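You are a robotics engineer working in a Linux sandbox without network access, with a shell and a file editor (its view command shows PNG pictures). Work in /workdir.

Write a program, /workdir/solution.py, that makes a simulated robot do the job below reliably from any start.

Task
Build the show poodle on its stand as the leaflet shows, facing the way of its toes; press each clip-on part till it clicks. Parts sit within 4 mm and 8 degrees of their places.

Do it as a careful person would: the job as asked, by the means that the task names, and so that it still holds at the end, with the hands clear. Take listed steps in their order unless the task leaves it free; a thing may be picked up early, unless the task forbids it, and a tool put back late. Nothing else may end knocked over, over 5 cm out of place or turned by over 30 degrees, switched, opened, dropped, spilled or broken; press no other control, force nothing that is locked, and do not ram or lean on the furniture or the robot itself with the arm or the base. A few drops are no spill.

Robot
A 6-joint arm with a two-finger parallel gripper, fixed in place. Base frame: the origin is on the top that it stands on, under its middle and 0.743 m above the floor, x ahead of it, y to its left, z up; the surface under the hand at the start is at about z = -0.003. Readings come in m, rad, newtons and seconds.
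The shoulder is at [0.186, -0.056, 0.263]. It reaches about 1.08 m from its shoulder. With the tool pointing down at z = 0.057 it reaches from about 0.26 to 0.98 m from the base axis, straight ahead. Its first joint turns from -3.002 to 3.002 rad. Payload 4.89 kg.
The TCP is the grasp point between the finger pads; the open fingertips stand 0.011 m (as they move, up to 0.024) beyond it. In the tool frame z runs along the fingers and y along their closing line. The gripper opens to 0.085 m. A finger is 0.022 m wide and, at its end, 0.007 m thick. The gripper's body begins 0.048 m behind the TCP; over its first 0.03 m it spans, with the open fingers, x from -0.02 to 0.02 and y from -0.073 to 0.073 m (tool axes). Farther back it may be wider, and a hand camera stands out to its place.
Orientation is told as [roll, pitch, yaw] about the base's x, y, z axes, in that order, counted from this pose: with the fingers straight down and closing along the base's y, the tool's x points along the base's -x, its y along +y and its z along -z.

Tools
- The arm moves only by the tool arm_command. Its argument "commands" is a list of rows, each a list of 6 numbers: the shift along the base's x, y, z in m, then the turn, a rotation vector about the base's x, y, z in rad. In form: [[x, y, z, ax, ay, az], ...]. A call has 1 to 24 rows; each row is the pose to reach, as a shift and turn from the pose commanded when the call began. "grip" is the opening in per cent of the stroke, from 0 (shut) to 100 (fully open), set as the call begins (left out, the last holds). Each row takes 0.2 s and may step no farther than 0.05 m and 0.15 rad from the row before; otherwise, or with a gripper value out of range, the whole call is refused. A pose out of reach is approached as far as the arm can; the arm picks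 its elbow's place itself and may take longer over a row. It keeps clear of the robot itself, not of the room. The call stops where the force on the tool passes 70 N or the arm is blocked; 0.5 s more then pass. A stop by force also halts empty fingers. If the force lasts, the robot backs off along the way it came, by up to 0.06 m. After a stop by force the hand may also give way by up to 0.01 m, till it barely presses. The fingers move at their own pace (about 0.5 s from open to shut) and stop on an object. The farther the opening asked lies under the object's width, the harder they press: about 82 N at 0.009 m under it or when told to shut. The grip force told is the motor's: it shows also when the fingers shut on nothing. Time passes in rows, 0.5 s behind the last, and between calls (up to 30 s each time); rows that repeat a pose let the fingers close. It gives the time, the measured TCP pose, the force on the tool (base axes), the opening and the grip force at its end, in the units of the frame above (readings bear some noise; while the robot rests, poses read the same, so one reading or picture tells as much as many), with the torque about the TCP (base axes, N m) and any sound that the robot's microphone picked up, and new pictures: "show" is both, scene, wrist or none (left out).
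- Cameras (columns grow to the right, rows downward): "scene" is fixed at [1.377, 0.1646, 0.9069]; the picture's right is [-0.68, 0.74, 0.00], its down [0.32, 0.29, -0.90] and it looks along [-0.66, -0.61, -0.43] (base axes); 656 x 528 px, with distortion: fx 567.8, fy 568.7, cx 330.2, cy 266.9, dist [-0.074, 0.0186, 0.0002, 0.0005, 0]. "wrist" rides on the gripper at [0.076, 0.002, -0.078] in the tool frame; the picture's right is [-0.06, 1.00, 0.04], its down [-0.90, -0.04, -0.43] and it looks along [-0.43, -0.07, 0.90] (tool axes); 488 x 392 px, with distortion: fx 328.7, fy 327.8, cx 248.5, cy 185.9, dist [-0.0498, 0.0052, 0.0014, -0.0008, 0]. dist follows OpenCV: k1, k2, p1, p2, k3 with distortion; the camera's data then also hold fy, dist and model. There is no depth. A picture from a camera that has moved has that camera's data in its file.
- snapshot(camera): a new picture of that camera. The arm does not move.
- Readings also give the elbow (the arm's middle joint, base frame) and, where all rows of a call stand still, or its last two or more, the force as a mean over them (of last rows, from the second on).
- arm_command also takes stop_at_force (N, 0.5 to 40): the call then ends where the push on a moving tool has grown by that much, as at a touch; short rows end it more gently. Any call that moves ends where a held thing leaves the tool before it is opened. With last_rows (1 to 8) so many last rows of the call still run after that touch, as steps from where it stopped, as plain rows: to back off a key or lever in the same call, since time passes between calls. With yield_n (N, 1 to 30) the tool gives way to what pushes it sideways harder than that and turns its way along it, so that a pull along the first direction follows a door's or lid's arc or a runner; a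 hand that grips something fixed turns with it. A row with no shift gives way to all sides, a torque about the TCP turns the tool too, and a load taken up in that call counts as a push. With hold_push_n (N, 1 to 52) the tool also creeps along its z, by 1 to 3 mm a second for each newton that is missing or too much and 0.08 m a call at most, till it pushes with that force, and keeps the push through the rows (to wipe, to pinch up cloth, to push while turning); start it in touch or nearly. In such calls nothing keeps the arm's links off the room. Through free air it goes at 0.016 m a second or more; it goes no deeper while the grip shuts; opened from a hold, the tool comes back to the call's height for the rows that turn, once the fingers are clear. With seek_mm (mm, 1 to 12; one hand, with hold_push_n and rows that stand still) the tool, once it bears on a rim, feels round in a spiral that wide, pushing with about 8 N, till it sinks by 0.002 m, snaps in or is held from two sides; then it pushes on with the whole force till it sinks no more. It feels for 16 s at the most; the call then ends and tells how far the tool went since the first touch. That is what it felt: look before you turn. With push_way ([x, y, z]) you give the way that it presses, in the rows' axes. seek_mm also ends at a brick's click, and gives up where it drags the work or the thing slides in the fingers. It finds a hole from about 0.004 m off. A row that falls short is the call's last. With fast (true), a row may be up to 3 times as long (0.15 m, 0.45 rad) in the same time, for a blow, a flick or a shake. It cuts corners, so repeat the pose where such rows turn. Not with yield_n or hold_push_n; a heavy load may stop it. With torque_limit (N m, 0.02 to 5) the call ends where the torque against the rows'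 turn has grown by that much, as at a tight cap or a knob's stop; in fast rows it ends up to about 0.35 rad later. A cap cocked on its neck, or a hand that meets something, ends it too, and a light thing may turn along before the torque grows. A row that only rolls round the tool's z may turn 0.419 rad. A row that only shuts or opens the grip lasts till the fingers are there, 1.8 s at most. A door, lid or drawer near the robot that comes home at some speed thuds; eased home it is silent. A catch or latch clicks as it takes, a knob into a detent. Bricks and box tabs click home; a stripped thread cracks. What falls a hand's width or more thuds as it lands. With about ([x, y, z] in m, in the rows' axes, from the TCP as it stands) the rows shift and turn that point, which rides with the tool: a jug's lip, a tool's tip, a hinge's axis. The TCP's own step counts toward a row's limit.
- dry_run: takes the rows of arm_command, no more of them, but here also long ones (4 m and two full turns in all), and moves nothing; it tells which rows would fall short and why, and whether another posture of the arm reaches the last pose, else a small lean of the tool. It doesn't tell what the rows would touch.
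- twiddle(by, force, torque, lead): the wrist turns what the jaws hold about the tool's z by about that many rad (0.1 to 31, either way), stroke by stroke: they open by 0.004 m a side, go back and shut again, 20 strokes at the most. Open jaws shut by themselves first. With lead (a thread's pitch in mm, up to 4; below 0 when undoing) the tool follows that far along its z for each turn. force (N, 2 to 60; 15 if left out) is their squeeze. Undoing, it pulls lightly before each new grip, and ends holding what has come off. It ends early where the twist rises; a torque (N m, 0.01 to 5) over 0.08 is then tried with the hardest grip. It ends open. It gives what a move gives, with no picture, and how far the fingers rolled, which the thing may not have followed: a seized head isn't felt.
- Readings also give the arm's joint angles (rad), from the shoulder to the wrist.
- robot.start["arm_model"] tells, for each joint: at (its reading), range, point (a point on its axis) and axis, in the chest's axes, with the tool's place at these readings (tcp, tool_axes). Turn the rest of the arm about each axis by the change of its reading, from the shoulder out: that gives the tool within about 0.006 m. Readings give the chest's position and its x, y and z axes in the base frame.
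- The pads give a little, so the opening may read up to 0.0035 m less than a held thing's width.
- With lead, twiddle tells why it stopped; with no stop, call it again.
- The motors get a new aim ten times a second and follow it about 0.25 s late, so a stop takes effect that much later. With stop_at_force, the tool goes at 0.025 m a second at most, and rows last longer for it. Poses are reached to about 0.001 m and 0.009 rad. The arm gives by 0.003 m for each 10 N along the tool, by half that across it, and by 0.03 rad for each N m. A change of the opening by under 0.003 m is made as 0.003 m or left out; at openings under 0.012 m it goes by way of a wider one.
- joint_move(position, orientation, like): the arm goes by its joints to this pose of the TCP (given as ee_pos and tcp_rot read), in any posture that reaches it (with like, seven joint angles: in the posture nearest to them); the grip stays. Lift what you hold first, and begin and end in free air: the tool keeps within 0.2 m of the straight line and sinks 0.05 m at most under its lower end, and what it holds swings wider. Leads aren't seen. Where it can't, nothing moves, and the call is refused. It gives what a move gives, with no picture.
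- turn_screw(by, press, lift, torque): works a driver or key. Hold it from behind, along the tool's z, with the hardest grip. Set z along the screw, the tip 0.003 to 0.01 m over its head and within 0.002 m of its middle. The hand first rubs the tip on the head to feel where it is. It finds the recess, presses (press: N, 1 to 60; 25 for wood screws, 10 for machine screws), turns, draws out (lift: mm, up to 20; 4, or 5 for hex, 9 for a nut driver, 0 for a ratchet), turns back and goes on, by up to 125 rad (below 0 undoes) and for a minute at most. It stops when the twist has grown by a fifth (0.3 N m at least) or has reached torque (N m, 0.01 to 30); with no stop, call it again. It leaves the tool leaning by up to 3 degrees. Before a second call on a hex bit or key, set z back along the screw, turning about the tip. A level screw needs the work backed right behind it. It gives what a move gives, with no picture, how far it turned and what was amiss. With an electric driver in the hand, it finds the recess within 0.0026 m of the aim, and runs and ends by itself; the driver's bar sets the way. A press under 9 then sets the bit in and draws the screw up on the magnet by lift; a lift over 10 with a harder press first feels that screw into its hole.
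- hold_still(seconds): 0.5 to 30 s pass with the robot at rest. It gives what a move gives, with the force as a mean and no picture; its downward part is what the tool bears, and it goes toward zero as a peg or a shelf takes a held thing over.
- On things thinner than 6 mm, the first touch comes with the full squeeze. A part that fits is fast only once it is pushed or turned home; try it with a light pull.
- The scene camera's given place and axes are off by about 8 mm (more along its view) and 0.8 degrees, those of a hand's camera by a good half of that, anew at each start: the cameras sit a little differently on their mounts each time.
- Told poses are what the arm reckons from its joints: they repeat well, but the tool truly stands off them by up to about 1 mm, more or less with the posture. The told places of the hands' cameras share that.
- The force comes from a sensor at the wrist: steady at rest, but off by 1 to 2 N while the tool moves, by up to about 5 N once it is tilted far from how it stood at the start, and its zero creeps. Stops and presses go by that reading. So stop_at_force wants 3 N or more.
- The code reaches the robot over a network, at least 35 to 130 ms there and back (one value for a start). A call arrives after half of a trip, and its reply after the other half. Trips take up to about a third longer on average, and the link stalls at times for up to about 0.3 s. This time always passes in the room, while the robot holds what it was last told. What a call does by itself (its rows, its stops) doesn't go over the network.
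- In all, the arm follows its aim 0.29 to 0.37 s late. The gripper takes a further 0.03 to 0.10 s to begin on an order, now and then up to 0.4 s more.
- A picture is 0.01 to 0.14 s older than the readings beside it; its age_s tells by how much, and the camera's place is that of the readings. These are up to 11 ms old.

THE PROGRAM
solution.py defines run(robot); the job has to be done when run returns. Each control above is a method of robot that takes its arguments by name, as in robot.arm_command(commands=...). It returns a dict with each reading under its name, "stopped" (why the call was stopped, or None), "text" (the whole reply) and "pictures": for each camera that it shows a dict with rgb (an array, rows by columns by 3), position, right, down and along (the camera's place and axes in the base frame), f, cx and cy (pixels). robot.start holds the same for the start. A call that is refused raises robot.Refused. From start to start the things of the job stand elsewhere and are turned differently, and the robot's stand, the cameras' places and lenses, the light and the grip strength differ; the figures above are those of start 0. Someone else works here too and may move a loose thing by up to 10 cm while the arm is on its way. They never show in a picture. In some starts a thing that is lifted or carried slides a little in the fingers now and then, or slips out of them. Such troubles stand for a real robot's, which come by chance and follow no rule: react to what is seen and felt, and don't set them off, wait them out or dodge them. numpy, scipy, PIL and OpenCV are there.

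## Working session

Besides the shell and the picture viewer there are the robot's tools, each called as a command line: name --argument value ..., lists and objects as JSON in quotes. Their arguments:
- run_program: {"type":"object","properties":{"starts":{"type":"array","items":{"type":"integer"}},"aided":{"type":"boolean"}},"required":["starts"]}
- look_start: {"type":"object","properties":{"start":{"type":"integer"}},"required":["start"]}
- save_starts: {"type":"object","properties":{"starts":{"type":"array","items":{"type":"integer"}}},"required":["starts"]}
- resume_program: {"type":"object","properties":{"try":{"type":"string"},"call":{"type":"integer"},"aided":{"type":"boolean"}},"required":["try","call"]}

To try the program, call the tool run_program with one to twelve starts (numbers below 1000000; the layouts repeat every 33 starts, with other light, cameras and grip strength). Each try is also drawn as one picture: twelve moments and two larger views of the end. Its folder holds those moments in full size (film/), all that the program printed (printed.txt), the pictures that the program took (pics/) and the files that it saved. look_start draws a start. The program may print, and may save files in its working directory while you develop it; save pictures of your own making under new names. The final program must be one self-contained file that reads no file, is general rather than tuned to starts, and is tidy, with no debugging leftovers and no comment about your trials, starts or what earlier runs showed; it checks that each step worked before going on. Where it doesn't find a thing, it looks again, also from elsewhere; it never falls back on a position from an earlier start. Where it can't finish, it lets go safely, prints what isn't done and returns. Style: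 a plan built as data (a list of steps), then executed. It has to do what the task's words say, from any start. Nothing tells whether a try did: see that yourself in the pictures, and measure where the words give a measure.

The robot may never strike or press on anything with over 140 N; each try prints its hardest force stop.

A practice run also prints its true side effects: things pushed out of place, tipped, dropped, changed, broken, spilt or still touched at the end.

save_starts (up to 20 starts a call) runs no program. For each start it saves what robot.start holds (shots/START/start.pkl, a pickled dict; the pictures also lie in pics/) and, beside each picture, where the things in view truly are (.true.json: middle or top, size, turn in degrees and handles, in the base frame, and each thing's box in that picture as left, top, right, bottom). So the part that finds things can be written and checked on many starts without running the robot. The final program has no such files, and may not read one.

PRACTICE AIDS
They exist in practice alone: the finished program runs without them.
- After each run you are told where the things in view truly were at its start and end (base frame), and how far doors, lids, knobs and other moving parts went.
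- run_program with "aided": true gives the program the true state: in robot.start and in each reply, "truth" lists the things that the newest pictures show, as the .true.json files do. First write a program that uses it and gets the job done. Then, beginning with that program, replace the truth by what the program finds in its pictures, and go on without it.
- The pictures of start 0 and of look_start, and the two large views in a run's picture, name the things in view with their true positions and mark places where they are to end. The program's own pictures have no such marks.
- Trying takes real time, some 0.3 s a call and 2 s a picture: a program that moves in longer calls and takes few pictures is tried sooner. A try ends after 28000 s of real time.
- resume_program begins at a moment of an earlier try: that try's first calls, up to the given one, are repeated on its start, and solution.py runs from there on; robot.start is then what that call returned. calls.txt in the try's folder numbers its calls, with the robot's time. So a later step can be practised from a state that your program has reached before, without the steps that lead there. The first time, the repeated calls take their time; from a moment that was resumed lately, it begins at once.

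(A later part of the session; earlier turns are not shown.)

```bash
cd /workdir && sed -n 1,420p src/60_build.py
```

```text
# ----------------------------------------------------------------------------------- building

# A step puts a part on `seat` (mm, in the frame of the part `carrier`). It meets its pin `entry` mm
# above the seat, and is clear of everything `clear` mm above it.
Step = namedtuple("Step", "kind carrier seat entry clear")

PLAN = [
    *[Step(CUFF, STAND, (x, y, 32.5), 49.5, 49.5) for x, y in FEET],
    *[Step(HIND_LEG, STAND, (x, y, 60.5), 21.5, 21.5) for x, y in FEET[:2]],
    *[Step(FORELEG, STAND, (x, y, 60.5), 21.5, 21.5) for x, y in FEET[2:]],
    Step(BODY, STAND, (0, 0, 122.5), 12.5, 12.5),
    Step(NECK, BODY, (58, 0, 57.5), 58, 58),
    Step(MANE, BODY, (58, 0, 57.5), 42, 58),
    Step(COLLAR, BODY, (58, 0, 79.5), 20, 36),
    Step(HEAD, BODY, (58, 0, 99.5), 16, 16),
    *[Step(EAR, HEAD, (0, y, 2.6), 18, 40) for y in (36, -36)],
    Step(TOPKNOT, HEAD, (0, 0, 39.8), 12.2, 12.2),
    Step(TAIL, BODY, (-68, 0, 57.5), 13, 13),
    Step(POMPOM, TAIL, (0, 0, 36), 11, 11),
]
CARRIERS = {step.carrier for step in PLAN}

Grasp = namedtuple("Grasp", "merit tool width opening stages")  # stages: how often the part must be put down first
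MAX_SLANT = np.radians(33)  # between the fingers and a part's axis, for fitting it
CLIP_FORCE, SEAT_FORCE = 58.0, 7.0


def jaw_frames(thing):
    """Tool axes for taking the thing, each with the point to take it at and a handicap."""
    kind, axis = thing.kind, thing.axis
    point = thing.world(kind.grip * EZ)
    if kind.jaws:
        lines = [(thing.pose.R @ turn(roll * EX) @ heading(np.radians(jaw)), point, 6 * abs(roll))
                 for jaw in kind.jaws for roll in (0, 0.25, -0.25, 0.5, -0.5)]
    elif abs(axis[2]) > 0.8:
        lines = [(line, point + kind.aside * np.cross(line, axis), 0)
                 for line in (thing.pose.R @ heading(angle) for angle in np.arange(24) * np.pi / 12)]
    else:
        level = unit(np.cross(axis, EZ))
        lines = [(side * turn(roll * axis) @ level, point + offset * MM * axis, 5 * abs(roll) + 0.3 * abs(offset))
                 for side in (1, -1) for roll in (0, 0.2, -0.2, 0.4, -0.4) for offset in (0, 6, -6)]
        lines += [(side * axis, thing.centre + offset * MM * level, 2 + 0.3 * abs(offset))
                  for side in (1, -1) for offset in (0, 3.5, -3.5, 7, -7)]
    for line, place, handicap in lines:
        down = -axis if axis[2] > 0.8 else unit(line * line[2] - EZ)
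        for pitch in np.radians([0, 12, -12, 20, -20, 25, -25, 31, -31, 45, -45, 60, -60]):
            z = turn(pitch * line) @ unit(down - line * (down @ line))
            yield np.c_[np.cross(line, z), line, z], place, handicap


def grasps(thing, arm):
    """Ways to take the thing, the best first: with room round the fingers, and fit to set it upright."""
    obstacles, cloud, found = arm.room.obstacles(thing), thing.cloud, []
    for R, point, handicap in jaw_frames(thing):
        slant = angle_between(R[:, 2], -thing.axis)
        for depth in MM * np.array([9, 6, 3.5, 1.5]):
            width = np.ptp(pinched((cloud - point) @ R, depth))
            tool = Pose(point + R[:, 2] * (depth - tip_reach(min(width, STROKE))), R)
            if width > STROKE - 0.005 or arm.linkage.joints(tool) is None:
                break
            lift = max(0.5 * MM - obstacles.above(tool, width, obstacles.floor)[0], 0) / max(-R[2, 2], 0.1)
            if lift > 2.5 * MM:
                continue
            tool, depth = backed_off(tool, lift), depth - lift
            pads, rest = obstacles.above(thing.pose.inverse() @ tool, width + 0.01, lambda points: 0)
            can_stand = pads > 0.5 * MM and rest > 4 * MM
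            stages = 0 if slant < MAX_SLANT and can_stand else 1 if can_stand else 2
            merit = (-handicap - 5 * stages - 3 * min(slant, MAX_SLANT) - 1.5 * min(slant, 1.4) ** 2
                     - 8 * max(slant - 2, 0) - 1.5 * angle_between(R[:, 2], -EZ) ** 2
                     - 0.1 * (9 - depth / MM) - 0.4 * max(3.5 - depth / MM, 0) - 0.15 * arm.effort(tool))
            found.append(Grasp(merit, tool, width, None, stages))
    rated = []
    for grasp in sorted(found, key=lambda grasp: -grasp.merit):
        if len(rated) > 40 and grasp.merit + 8 < max(other.merit for other in rated) - 3:
            break
        shut = obstacles.to_hand(grasp.tool, grasp.width)
        if shut < -4 * MM:
            continue
        back = backed_off(grasp.tool, 0.025)
        spare, opening = max((min(arm.clearance(grasp.tool, gap, obstacles), obstacles.to_hand(back, gap),
                                  obstacles.to_points(grasp.tool, gap, cloud), shut, 4 * MM), gap)
                             for gap in np.minimum(grasp.width + MM * np.array([16, 10, 6]), STROKE))
        if spare > -4 * MM:
            rated.append(grasp._replace(opening=opening, merit=grasp.merit + 2 * spare / MM + 4 * min(spare / MM, 0)))
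    return sorted(rated, key=lambda grasp: -grasp.merit)


def backed_off(tool, distance):
    return tool.shifted(-distance * tool.R[:, 2])


def skew(thing, pose):
    """The angle by which a part is off a pose; a round part may be turned any way about its axis."""
    return length(rotvec_of(thing.pose.R @ pose.R.T)) if thing.kind.jaws else angle_between(thing.axis, pose.R[:, 2])


class Builder:
    """Carries out the steps."""

    def __init__(self, robot):
        self.room = Room()
        self.arm = Arm(robot, self.room)
        self.lookout = Lookout(self.arm, self.room)
        self.failed_grasps, self.unclicked = [], []

    def carry_out(self, step):
        """Takes a part, stands it up if need be, fits it and checks it; tries again where that goes wrong."""
        arm, reason = self.arm, "it could not be brought to its place"
        for _ in range(12):
            clicks = arm.clicks
            try:
                try:
                    if arm.load:
                        self.set_down()
                    self.pick(step, *self.choose(step.kind))
                    thing = self.fit(step)
                except Dropped as dropped:
                    reason, thing = dropped, dropped.thing
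                    arm.grip(arm.gap + 0.03)
                    arm.follow([backed_off(arm.pose, 0.05)], 0.01)
                if thing and self.confirm(step, thing, clicks):
                    return
            except Trouble as trouble:
                reason = trouble
        raise Trouble(f"{step.kind.name}: {reason}")

    def choose(self, kind):
        """A loose part of this kind, freshly measured, with its pictures."""
        for _ in range(6):
            self.lookout.find_missing(kind)
            parts = [thing for thing in self.room.loose if thing.kind is kind]
            if not parts:
                break
            thing = min(parts, key=self.awkwardness)
            views = self.lookout.measure(thing)
            if views:
                return thing, views
        raise Lost(f"no {kind.name} was found")

    def awkwardness(self, thing):
        space = self.room.obstacles(thing).tree.query(thing.cloud)[0].min()
        return length(thing.centre) - 10 * min(space, 0.03) - (thing.axis[2] > 0.9) - 10 * thing.centre[2]

    def best_grasps(self, step, thing):
        """The grasps in order of merit; those that failed before, or do not allow the fit, drop back."""
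        options = [grasp._replace(merit=grasp.merit - 10 * sum(
            length(tool.p - grasp.tool.p) < 5 * MM and np.abs(np.diag(tool.R.T @ grasp.tool.R)).min() > 0.96
            for tool in self.failed_grasps)) for grasp in grasps(thing, self.arm)[:150]]
        while options:
            options.sort(key=lambda grasp: grasp.merit)
            grasp = options.pop()
            if not grasp.stages and not self.seatings(step, thing.at(grasp.tool.inverse() @ thing.pose), grasp.width, 12):
                options.append(grasp._replace(merit=grasp.merit - 5, stages=1))
            else:
                yield grasp

    def pick(self, step, thing, views):
        arm = self.arm
        for grasp in itertools.islice(self.best_grasps(step, thing), 60):
            rise = max(-grasp.tool.inverse()(thing.cloud)[:, 2].min() + tip_reach(grasp.opening), 0)
            ready = backed_off(grasp.tool, min(rise, 0.045) + 0.012)
            if arm.travel(ready, grasp.opening):
                break
        else:
            raise Trouble("there is no way to take it")
        view, seen = arm.picture(), thing.at(thing.pose)
        others = [other for other in self.room.things if other is not thing]
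        adjust([seen], views + [view], ties(2 * MM, 0.03), others, (4, 2.5, 2))
        if agreement(seen, [view], others) < 0.45:
            raise Trouble("it has moved")
        goal = grasp.tool.shifted(seen.centre - thing.centre)
        thing.pose = seen.pose
        if not self.close_on(thing, grasp, goal):
            self.failed_grasps.append(goal)
            arm.grip(grasp.opening)
            arm.follow([ready], 0.01)
            raise Trouble("the fingers did not get hold of it")
        self.room.loose.remove(thing)
        arm.load = thing.at(arm.pose.inverse() @ thing.pose)
        arm.load.nudge(-EY * np.mean(pinched(arm.load.cloud, tip_reach(arm.gap))))
        arm.follow([arm.pose.shifted(0.016 * EZ)], 0.006)
        arm.follow(arm.linkage.sweep(arm.joints, arm.raised(arm.pose, arm.pose.p[2] + 0.02)), 0.015)
        self.lookout.measure_load(arm.picture())

    def close_on(self, thing, grasp, goal):
        """Brings the open fingers round the part and shuts them; tells whether they hold it."""
        arm = self.arm
        if not arm.feel_to(goal, 0.004, 6):
            return False
        arm.settle(goal, 0.8 * MM)
        arm.grip(grasp.width - 0.011)
        return -4 < (grasp.width - arm.gap) / MM < (11 if thing.kind.soft else 6) and arm.reading["grasp_force"] > 5

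    def let_go(self, opening):
        """Opens the fingers and draws the hand back from the part; gives the part."""
        arm = self.arm
        thing, arm.load = arm.load.at(arm.held.pose), None
        arm.grip(opening)
        arm.follow([backed_off(arm.pose, 0.048)], 0.01)
        return thing

    def placings(self, load, gap, poses, rise):
        """Those of a held part's poses that leave room for the hand: (pose, opening), the best first."""
        arm, obstacles, rated = self.arm, self.room.obstacles(), []
        opening = min(max(gap, np.ptp(pinched(load.cloud, tip_reach(gap)))) + 0.01, STROKE)
        for pose in poses:
            tool = pose @ load.pose.inverse()
            effort = max(arm.effort(tool), arm.effort(tool.shifted(rise * EZ)), arm.effort(backed_off(tool, 0.05)))
            spare = min(obstacles.to_hand(tool, gap), 8 * MM) if effort < np.inf else 0
            for at in (tool, tool.shifted(rise * EZ), backed_off(tool, 0.03)):
                if spare > 0:
                    spare = min(spare, arm.clearance(at, opening, obstacles))
            if spare > 0:
                rated.append((spare / MM - 0.4 * effort, pose, opening))
        return [entry[1:] for entry in best_first(rated)]

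    def seatings(self, step, load, gap, turns):
        yaws = [0] if step.kind.jaws else np.arange(turns) * 2 * np.pi / turns
        seat = self.seat(step) @ Pose(R=np.eye(3) if step.kind.jaws else turn(-EZ * bearing(load.pose.R[1])))
        return self.placings(load, gap, [seat @ Pose(R=turn(yaw * EZ)) for yaw in yaws], step.clear * MM * load.scale + 0.015)

    def resting_poses(self, lean, drop):
        """Free places for the held part with its axis at this lean, `drop` over the ground: (pose, opening)."""
        arm, load = self.arm, self.arm.load
        level = unit(np.cross(load.axis, EY)) if abs(load.axis[1]) < 0.7 else EZ
        up = np.cos(lean) * load.axis - np.sin(lean) * level * np.sign(level[2])
        rest = load.at(Pose(R=swing(up, EZ) @ load.pose.R))
        rest.nudge(-np.r_[rest.centre[:2], rest.cloud[:, 2].min() - drop])
        for spot in self.room.free_spots(length(rest.cloud[:, :2]).max(), arm.pose.p, arm.linkage.base):
            poses = [Pose(spot, turn(yaw * EZ)) @ rest.pose for yaw in np.arange(16) * np.pi / 8]
            yield from self.placings(load, arm.gap, poses, 0.025)[:8 if lean or load.kind.jaws else 3]

    def resting_places(self):
        """Where to put the held part down: as upright as the grasp allows, and where it can be taken well again."""
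        load = self.arm.load
        leans = (0, 20, 40, 55, 65, 75, 85, 100, 120, 150, 180) if load.kind in (TOPKNOT, POMPOM) else load.kind.leans
        for drop in (0, 0.004, 0.012):
            awkward = []
            for lean in np.radians(leans):
                for pose, opening in self.resting_poses(lean, drop):
                    if any(grasp.stages <= (lean > 0) for grasp in grasps(load.at(pose), self.arm)[:1]):
                        yield pose, opening
                    else:
                        awkward.append((pose, opening))
            yield from awkward

    def set_down(self):
        """Puts the held part on a free spot."""
        arm = self.arm
        for pose, opening in self.resting_places():
            above = pose.shifted(0.025 * EZ) @ arm.load.pose.inverse()
            if arm.travel(above):
                self.lookout.measure_load(arm.picture())
                tool = self.tool_for(pose) if pose.R[2, 2] > 0.99 else pose @ arm.load.pose.inverse()
                if arm.feel_to(tool.shifted(4 * MM * EZ), 0.004, 5):
                    arm.follow([tool.shifted(-1.5 * MM * EZ)], 0.001, stop_at_force=3)
                    self.room.loose.append(self.let_go(opening))
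                    return
                arm.follow([above], 0.01)
        raise Trouble("there is no place to put it down")

    def tool_for(self, seat):
        """The tool pose that brings the held part to the seat; a round part keeps its turn."""
        held = self.arm.held
        R = seat.R if held.kind.jaws else swing(held.axis, seat.R[:, 2]) @ held.pose.R
        return Pose(seat.p, R) @ self.arm.load.pose.inverse()

    def seat(self, step):
        carrier = next(thing for thing in self.room.built if thing.kind is step.carrier)
        return Pose(carrier.world(np.array(step.seat) * MM), carrier.pose.R)

    def fit(self, step):
        """Sets the held part on its pin, pushes it home and gives it; None if this grasp does not allow that."""
        arm = self.arm
        if angle_between(arm.load.axis, -EZ) > MAX_SLANT + 0.1:
            return None
        clear = step.clear * MM * self.room.scale + 0.015
        for pose, opening in self.seatings(step, arm.load, arm.gap, 36)[:8]:
            if arm.travel(pose.shifted(clear * EZ) @ arm.load.pose.inverse()):
                break
        else:
            return None
        for _ in range(3):
            home = self.align(step)
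            idle = arm.force
            if self.thread(step, home, idle):
                arm.push(idle, CLIP_FORCE if step.kind.clips else SEAT_FORCE, home.p[2] - 0.007)
                arm.ease(idle)
                return self.let_go(opening)
            arm.follow([arm.pose.shifted((home.p[2] + clear - arm.pose.p[2]) * EZ)], 0.005)
        raise Trouble("it would not go onto its pin")

    def align(self, step):
        """Brings the held part's bore just over its pin, by sight; gives the tool's pose for the seated part."""
        arm, entry = self.arm, step.entry * MM * self.room.scale
        for height in (entry + 0.005, entry + 0.003):
            view = arm.picture()
            self.lookout.measure_load(view)
            if not self.lookout.measure_model([view], [arm.held]):
                arm.follow([arm.pose.shifted(0.04 * EZ)], 0.01)
                self.lookout.find_model()
                raise Trouble("the stand has moved")
            home = self.tool_for(self.seat(step))
            arm.settle(home.shifted(height * EZ), 0.5 * MM)
        return home

    def thread(self, step, home, idle):
        """Slides the held part down its pin, feeling for the bore if need be; tells whether it got near its seat."""
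        arm, entry = self.arm, step.entry * MM * self.room.scale
        if not arm.feel_to(home.shifted((entry - 0.006) * EZ), 0.0015, 6):
            arm.rest(4, hold_push_n=8, seek_mm=4, push_way=[0, 0, -1])
        for _ in range(4):
            arm.ease(idle)
            above = arm.pose.p[2] - home.p[2]
            if above < 0.005:
                return True
            arm.follow([arm.pose.shifted((0.002 - above) * EZ)], 0.003, stop_at_force=12)
        return False

    def confirm(self, step, thing, clicks):
        """Looks whether the part that left the hand sits in its place, and presses it if it has not clicked."""
        room, seat = self.room, self.seat(step)
        over_seat = length((thing.pose.p - seat.p)[:2]) < 0.015
        seen = over_seat and self.lookout.measure_seated(thing.at(seat), np.arange(0, step.entry + 4, 4) * MM)
        if not seen:
            room.missing.append(thing)
            return False
        clicked = self.arm.clicks > clicks
        if not clicked and (length(seen.pose.p - seat.p) > (0.006 if step.kind.clips else 0.003) or skew(seen, seat) > 0.1):
            room.loose.append(seen)
            return False
        yaw = bearing(seen.pose.R[:, 0]) if step.kind.jaws else 0
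        room.built.append(seen.at(Pose(seen.pose.p, turn(yaw * EZ)) if step.kind in CARRIERS else seat))
        if step.kind.clips and not clicked and not self.press_on(room.built[-1]):
            self.unclicked.append(step.kind.name)
        return True

    def come_down(self, place, yaws, gap, obstacles):
        """Lowers the open fingers round a place of the model, tips level with it; gives the idle force, or None."""
        arm = self.arm
        tools = [place @ Pose(tip_reach(0) * EZ, turn(yaw * EZ) @ TOOL_DOWN) for yaw in yaws]
        rated = [(min(arm.clearance(tool, gap, obstacles), 0.01), tool) for tool in tools]
        for _, tool in best_first((spare - MM * arm.effort(tool), tool) for spare, tool in rated if spare > -MM):
            if arm.travel(tool.shifted(0.05 * EZ), gap):
                idle = arm.force
                arm.settle(tool.shifted(0.03 * EZ), 0.5 * MM)
                if arm.feel_to(tool, 0.004, 6):
                    return idle
                arm.shift(0.04 * EZ)
        return None

    def press_on(self, thing):
        """Presses on a seated part with the fingertips, shut round any pin on its top; tells whether it clicked."""
        arm, clicks = self.arm, self.arm.clicks
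        top = Pose(thing.world((thing.pieces[0].points[:, 2].max() + 3 * MM) * EZ))
        idle = self.come_down(top, np.arange(16) * np.pi / 8, 0.016, self.room.obstacles(thing))
        if idle is not None:
            arm.grip(0)
            arm.push(idle, CLIP_FORCE, arm.pose.p[2] - 0.012)
            arm.ease(idle)
            arm.grip(0.016)
            arm.shift(0.04 * EZ)
        return arm.clicks > clicks

    def straighten_head(self):
        """Turns the head the way of the toes, by closing the fingers on its muzzle where that belongs."""
        arm, room = self.arm, self.room
        head = room.head[0]
        muzzle = Pose(head.pose.p, room.built[0].pose.R) @ Pose(np.array([46, 0, 10]) * MM * room.scale)
        width = 0.022 * room.scale
        gap = min(width + 0.016 + 2.6 * abs(head.local(muzzle.p)[1]), STROKE)
        if self.come_down(muzzle, (0, np.pi), gap, room.obstacles()) is not None:
            arm.grip(width - 0.002)
            arm.grip(width + 0.016)
            arm.shift(0.06 * EZ)

    def inspect(self):
        """Looks the finished model over and straightens its head; gives what is still amiss."""
        room = self.room
        stand = room.built[0]
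        for tries_left in (2, 1, 0):
            views = self.arm.look(stand.world(0.16 * EZ), 0.3, 4, (0.6, 0.9, 1.15), subject=stand)
            if not self.lookout.measure_model(views):
                self.lookout.find_model()
            elif tries_left and angle_between(room.head[0].pose.R[:, 0], stand.pose.R[:, 0]) > np.radians(2.5):
                self.straighten_head()
            else:
                break
        places, amiss = {STAND: stand}, [f"the {name} did not click" for name in self.unclicked]
        for step, thing in zip(PLAN, room.built[1:]):
            place = places[step.kind] = thing.at(Pose(places[step.carrier].world(np.array(step.seat) * MM), stand.pose.R))
            adjust([thing], views, ties(2 * MM, 0.02), room.built)
            if length(thing.centre - place.centre) > 4 * MM or skew(thing, place.pose) > np.radians(8):
                amiss.append(f"the {step.kind.name} is out of place")
        return amiss

    def withdraw(self):
        """Puts down what the hand holds and takes the hand clear of the bench."""
        arm = self.arm
        with suppress(Trouble):
            if arm.load:
                self.set_down()
        with suppress(Trouble):
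            if arm.load:
                arm.follow([arm.pose.shifted(-arm.pose.p[2] * EZ)], 0.005, stop_at_force=5)
                self.let_go(arm.gap + 0.02)
            arm.rise(Lookout.HEIGHT + 0.08)


def run(robot):
    builder, steps = Builder(robot), list(PLAN)
    try:
        builder.lookout.survey([step.kind for step in steps])
        while steps:
            builder.carry_out(steps[0])
            steps.pop(0)
        amiss = builder.inspect()
    except (Trouble, Lost) as trouble:
        amiss = [str(trouble), "still to be fitted: " + (", ".join(step.kind.name for step in steps) or "nothing")]
    builder.withdraw()
```

```bash
cd /workdir && cat src/42_hand.py src/44_room.py src/46_arm.py
```

```text
STROKE = 0.085


def tip_reach(gap):
    """How far the fingertips stand beyond the TCP at this opening."""
    return np.sqrt(0.0567 ** 2 - (gap / 2 - 0.0055) ** 2) - 0.032


def hand_boxes(gap):
    """The hand as boxes (low and high corner, tool frame), to be mirrored in y; the pad comes first."""
    y, tip = gap / 2 / MM, tip_reach(gap) / MM
    return MM * np.array([
        [(-11, y, tip - 14), (11, y + 8, tip)],
        [(-11, y, tip - 38), (11, y + 14, tip - 14)],
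        [(-19, y - 2, tip - 55), (19, y + 29, tip - 36)],
        [(-20, 0.6 * y, -48), (20, 70, tip - 55)],
        [(-20, -70, -95), (20, 70, -48)],
        [(-52, -40, -145), (40, 40, -82)],
        [(30, -28, -135), (100, 28, -76)],
        [(-54, -45, -270), (54, 45, -115)]])


def pinched(points, tip):
    """Where the pads, which reach to `tip`, meet these points (tool frame) along the closing line."""
    between = points[(np.abs(points[:, 0]) < 0.011) & (np.abs(points[:, 2] - tip + 0.018) < 0.019), 1]
    return between.min(initial=0), between.max(initial=0)


def fingers(tool, gap):
    """The fingers as a thing that blocks the hand camera's sight."""
    boxes = hand_boxes(gap)[:3] / MM + [[-1], [1]]
    return Thing(Kind("fingers", [block(*(box * [1, side, 1]).T, "steel") for box in boxes for side in (1, -1)]), tool)


class Room:
    """What is known of the bench and the things on it."""

    def __init__(self):
        self.bench, self.scale = 0.0, 1.0
        self.mats, self.leaflet = [], None
        self.built, self.loose, self.missing = [], [], []
        self.pegs = np.zeros((0, 3))

    @property
    def things(self):
        return self.built + self.loose

    @property
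    def head(self):
        """The built head and what rides on it; it can swivel on the neck."""
        return [thing for thing in self.built if thing.kind in (HEAD, EAR, TOPKNOT)]

    def floor(self, points):
        on_mat = np.zeros(np.shape(points)[:-1], bool)
        for mat in self.mats:
            on_mat |= mat.beyond(points) < Mat.RIM_WIDTH
        height = Mat.FELT * on_mat
        if self.built:
            plate = STAND.pieces[0].points.max(0)
            height = np.where(np.all(np.abs(self.built[0].local(points)[..., :2]) < plate[:2], -1), plate[2] * self.scale, height)
        return self.bench + height

    def obstacles(self, without=None):
        solid = [thing.cloud for thing in self.things + [self.leaflet] if thing not in (None, without)]
        solid += [self.pegs + 2 * MM * heading(angle) + share * Mat.PEG * EZ for angle in np.arange(4) * np.pi / 2 for share in (0.5, 1)]
        return Obstacles(np.vstack([mat.rim for mat in self.mats] + solid), self.floor)

    def free_spots(self, radius, near, base):
        """Clear, level places within easy reach for setting a part down, the best first."""
        corners = np.vstack([mat.pose(np.c_[mat.half * [(1, 1), (1, -1), (-1, 1), (-1, -1)], np.zeros(4)]) for mat in self.mats])
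        chart = Chart(corners.mean(0), 0.45, 0.01)
        points = chart.points(self.floor(chart.points(0.0)))
        hull = ConvexHull(corners[:, :2]).equations
        space = cKDTree(self.obstacles().points[:, :2]).query(chart.xy)[0]
        reach = length(chart.xy - base[:2])
        score = (np.minimum(space, radius + 0.05) + 1.5 * (points[..., 2] - self.bench) - 0.04 * length(points - near)
                 - 0.3 * np.maximum(np.abs(reach - 0.58) - 0.17, 0))
        score[((chart.xy @ hull[:, :2].T + hull[:, 2]).max(-1) > -0.025) | (space < radius + 0.008)] = -1
        return [points[cell] for cell in chart.peaks(score, 0.03, -0.5, 8)]


class Obstacles:
    """Measures how far the arm and what it carries stay from a cloud of points and the floor."""

    MARGINS = MM * np.array([1, 1.5, 3, 4, 5, 8, 8, 8])
    CORNERS = np.array(list(itertools.product((0, 1), repeat=3)))

    def __init__(self, points, floor):
        self.points, self.floor = np.vstack([points, (0, 0, -9)]), floor
        self.tree = cKDTree(self.points)

    @classmethod
    def to_points(cls, tool, gap, points):
        local = tool.inverse()(points)
        local[:, 1] = np.abs(local[:, 1])
        boxes = hand_boxes(gap)
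        return min(np.maximum(low - local, local - high).max(1).min(initial=1) - margin
                   for (low, high), margin in zip(boxes, cls.MARGINS))

    @classmethod
    def above(cls, tool, gap, floor):
        """The hand's spare height over a floor, for the pads and for the rest."""
        corners = hand_boxes(gap)[:, cls.CORNERS, np.arange(3)]
        corners = tool(np.concatenate([corners, corners * [1, -1, 1]], 1))
        heights = (corners[..., 2] - floor(corners)).min(1)
        return heights[0] - 0.3 * MM, (heights - cls.MARGINS)[1:].min()

    def to_hand(self, tool, gap):
        return self.to_points(tool, gap, self.points[length(self.points - tool((0.02, 0, -0.06))) < 0.14])

    def to_links(self, links):
        ends = np.array([link[:2] for link in links])
        points = np.linspace(ends[:, 0], ends[:, 1], 10)
        spare = np.minimum(self.tree.query(points, distance_upper_bound=0.12)[0], points[..., 2] - self.floor(points))
        return (spare - [link[2] + 0.012 for link in links]).min()

    def to_load(self, thing):
        points = thing.world(thing.kind.cloud[::3])
        return min(self.tree.query(points, distance_upper_bound=0.04)[0].min(), (points[:, 2] - self.floor(points)).min())


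class Dropped(Trouble):
    """The held part has left the fingers."""

    def __init__(self, thing):
        super().__init__(f"the {thing.kind.name} slipped out of the fingers")
        self.thing = thing


class Arm:
    """Moves the robot clear of what the room holds. `load` is the held thing, in the tool frame."""

    GIVE = np.array([0.15, 0.15, 0.38]) * MM  # for each newton

    def __init__(self, robot, room):
        self.robot, self.room = robot, room
        self.reading = robot.start
        self.linkage, self.camera = Linkage(robot.start), Camera()
        self.load, self.clicks = None, 0
        self.mount = self.pose.inverse() @ self.picture().told

    @property
    def pose(self):
        return Pose(self.reading["ee_pos"], Rotation.from_euler("xyz", self.reading["tcp_rot"]).as_matrix() @ TOOL_DOWN)

    @property
    def gap(self):
        return min(self.reading["finger_gap"], STROKE)

    @property
    def force(self):
        return np.array(self.reading["contact_force"])

    @property
    def joints(self):
        solved = self.linkage.joints(self.pose)
        return np.delete(self.reading["joint angles"], 2) if solved is None else solved

    @property
    def held(self):
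        thing = self.load.at(self.pose @ self.load.pose)
        if thing.kind.soft:
            thing.squash(self.pose.R[:, 1], self.gap + 0.5 * MM)
        return thing

    def picture(self):
        view = View(self.robot.snapshot(camera="wrist")["pictures"]["wrist"], self.camera)
        view.add_screen(fingers(self.pose, self.gap))
        if self.room.leaflet:
            view.add_screen(self.room.leaflet)
        return view

    def command(self, rows, **options):
        try:
            self.reading = self.robot.arm_command(commands=rows, **options)
        except self.robot.Refused as refusal:
            raise Trouble(f"a move was refused ({refusal})") from refusal
        self.clicks += any(sound in str(self.reading.get("heard")) for sound in ("snap", "click"))
        if self.load and self.reading["grasp_force"] < 3:
            thing, self.load = self.held, None
            raise Dropped(thing)
        return not self.reading["stopped"]

    def rest(self, rows=2, **options):
        return self.command([[0.0] * 6] * rows, **options)

    def grip(self, gap):
        self.rest(3, grip=float(np.clip(100 * gap / STROKE, 0, 100)))

    def follow(self, poses, step=0.048, **options):
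        """Goes straight from pose to pose; tells whether it got there without a stop."""
        start = self.pose
        path = rows_through(start, poses, step) + poses[-1:]
        for first in range(0, len(path), 21):
            part = path[first:first + 21]
            if not self.command(as_commands(start, part), **options) or length(part[-1].p - self.pose.p) > 0.02:
                return False
            start = part[-1]
        return True

    def feel_to(self, goal, step, force):
        """Goes gently to the goal, on past mere brushes; False if something stands in the way."""
        idle = self.force
        for _ in range(3):
            if self.follow([goal], step, stop_at_force=force) or length(goal.p - self.pose.p) < 1.5 * MM:
                return True
            if length(self.force - idle) > force:
                break
        return False

    def settle(self, goal, tolerance):
        """Takes out what is left between the tool and its goal."""
        for _ in range(3):
            if length(goal.p - self.pose.p) < tolerance and length(rotvec_of(goal.R @ self.pose.R.T)) < 0.005:
                break
            self.follow([goal], 0.01)

    def shift(self, shift):
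        self.follow([self.pose.shifted(shift)], 0.01)

    def push(self, idle, force, lowest):
        """Pushes straight down, bit by bit, up to this force over the `idle` reading or till it clicks."""
        clicks = self.clicks
        for _ in range(25):
            felt = self.force - idle
            if self.clicks > clicks or felt[2] > force or self.pose.p[2] < lowest:
                break
            self.shift(self.GIVE * np.r_[felt[:2], -np.clip(force - felt[2], 3, 7)])

    def ease(self, idle):
        """Gives way till hardly any force is left on the tool."""
        for _ in range(4):
            if length(self.force - idle) < 2.5:
                break
            self.shift(self.GIVE * (self.force - idle))

    def allows(self, poses):
        """Whether the robot can go through these poses without meeting itself."""
        chosen = [poses[k] for k in np.unique(np.linspace(0, len(poses) - 1, 24).round().astype(int))]
        try:
            return "would fall short" not in self.robot.dry_run(commands=as_commands(self.pose, chosen))
        except self.robot.Refused:
            return False

    def clearance(self, tool, gap, obstacles):
        """The least spare room round hand and arm at this pose; the pads may come near the floor."""
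        joints = self.linkage.joints(tool)
        if joints is None:
            return -1.0
        pads, rest = obstacles.above(tool, gap, obstacles.floor)
        return min(8 * pads, rest, obstacles.to_hand(tool, gap), obstacles.to_links(self.linkage.chain(joints)[1]))

    def raised(self, pose, height):
        """Joint angles for the pose lifted to this height, drawn to mid-reach as far as need be."""
        lifted = pose.shifted(EZ * max(height - pose.p[2], 0))
        outward = (lifted.p - self.linkage.TOOL * pose.R[:, 2] - self.linkage.base) * [1, 1, 0]
        for share in np.linspace(0, 1, 11):
            joints = self.linkage.joints(lifted.shifted(share * (0.5 * unit(outward) - outward)))
            if joints is not None:
                return joints
        return None

    def route(self, goal, gap):
        """A free way to the goal, as low as the things on the bench allow, or None."""
        start, obstacles, gap = self.pose, self.room.obstacles(), max(gap, self.gap)

        def spare(pose):
            room = self.clearance(pose, gap, obstacles)
            return min(room, obstacles.to_load(self.load.at(pose @ self.load.pose))) if self.load else room

        ends = [(pose, spare(pose)) for pose in (start, goal)]

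        def free(pose):
            return spare(pose) > min([0.02] + [room - 0.002 + 0.12 * length(pose.p - end.p) for end, room in ends])

        low = max(start.p[2], goal.p[2])
        for height, detour in [(height, False) for height in np.arange(low, max(low + 0.01, 0.5), 0.04)] + [(0.42, True)]:
            stops = [self.joints, self.raised(start, height), self.raised(goal, height), self.linkage.joints(goal)]
            if stops[-1] is None:
                return None
            if detour:
                stops[2:2] = [np.r_[stop[0], 0.1, 1.45, 1.55, np.pi / 2, stop[5]] for stop in (stops[0], stops[-1])]
            stops = [stop for stop in stops if stop is not None]
            path = [pose for pair in itertools.pairwise(stops) for pose in self.linkage.sweep(*pair)]
            if all(free(pose) for pose in rows_through(start, path, 0.025)) and self.allows(path):
                return path
        return None

    def travel(self, goal, gap=None):
        """Goes to the goal through free air, opening to `gap` on the way; False if there is no way."""
        path = self.route(goal, gap or 0)
        if path is None:
            return False
        if not self.follow(path, **({} if gap is None else {"grip": float(100 * gap / STROKE)})):
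            raise Trouble(f"the arm was stopped on its way ({self.reading['stopped']})")
        return True

    def rise(self, height):
        """Goes up to this height, as straight as the reach allows."""
        joints = self.raised(self.pose, height)
        return self.follow([self.pose.shifted(0.02 * EZ)] if joints is None else self.linkage.sweep(self.joints, joints))

    def effort(self, goal):
        """The largest turn of a joint on the way to the goal; infinite if it is out of reach."""
        joints = self.linkage.joints(goal)
        return np.inf if joints is None else np.abs(joints - self.joints).max()

    def eye_pose(self, target, distance, azimuth, slant):
        """The tool pose that aims the camera at the target, towards `azimuth` and `slant` off plumb."""
        along = np.sin(slant) * heading(azimuth) - np.cos(slant) * EZ
        right = heading(azimuth + np.pi / 2)
        return Pose(target - distance * along, np.c_[right, np.cross(along, right), along]) @ self.mount.inverse()

    def look(self, target, distance, count, slants=(0.35, 0.6, 0.85), known=(), subject=None):
        """Pictures of the target from directions well apart from each other and from `known` views."""
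        obstacles, blockers = self.room.obstacles(), self.room.obstacles(subject).tree
        options = []
        for azimuth, slant, extra in itertools.product(np.arange(16) * np.pi / 8, slants, (0, 0.05, 0.12, 0.2)):
            tool = self.eye_pose(target, distance + extra, azimuth, slant)
            if self.clearance(tool, STROKE, obstacles) > 0.018:
                way = unit(tool(self.mount.p) - target)
                sight = blockers.query(target + np.arange(0.035, distance + extra, 0.01)[:, None] * way)[0].min()
                options.append((tool, way, -4 * extra - 50 * max(0.018 - sight, 0)))
        views = []
        while options and len(views) < count:
            ways = [view.pose.p - target for view in (*known, *views)]
            options.sort(key=lambda option: option[2] - 0.08 * self.effort(option[0])
                         + min([1.2] + [angle_between(option[1], way) for way in ways]))
            if self.travel(options.pop()[0], None if self.load else STROKE):
                views.append(self.picture())
                if self.load:
                    views[-1].add_screen(self.held)
        return views
```

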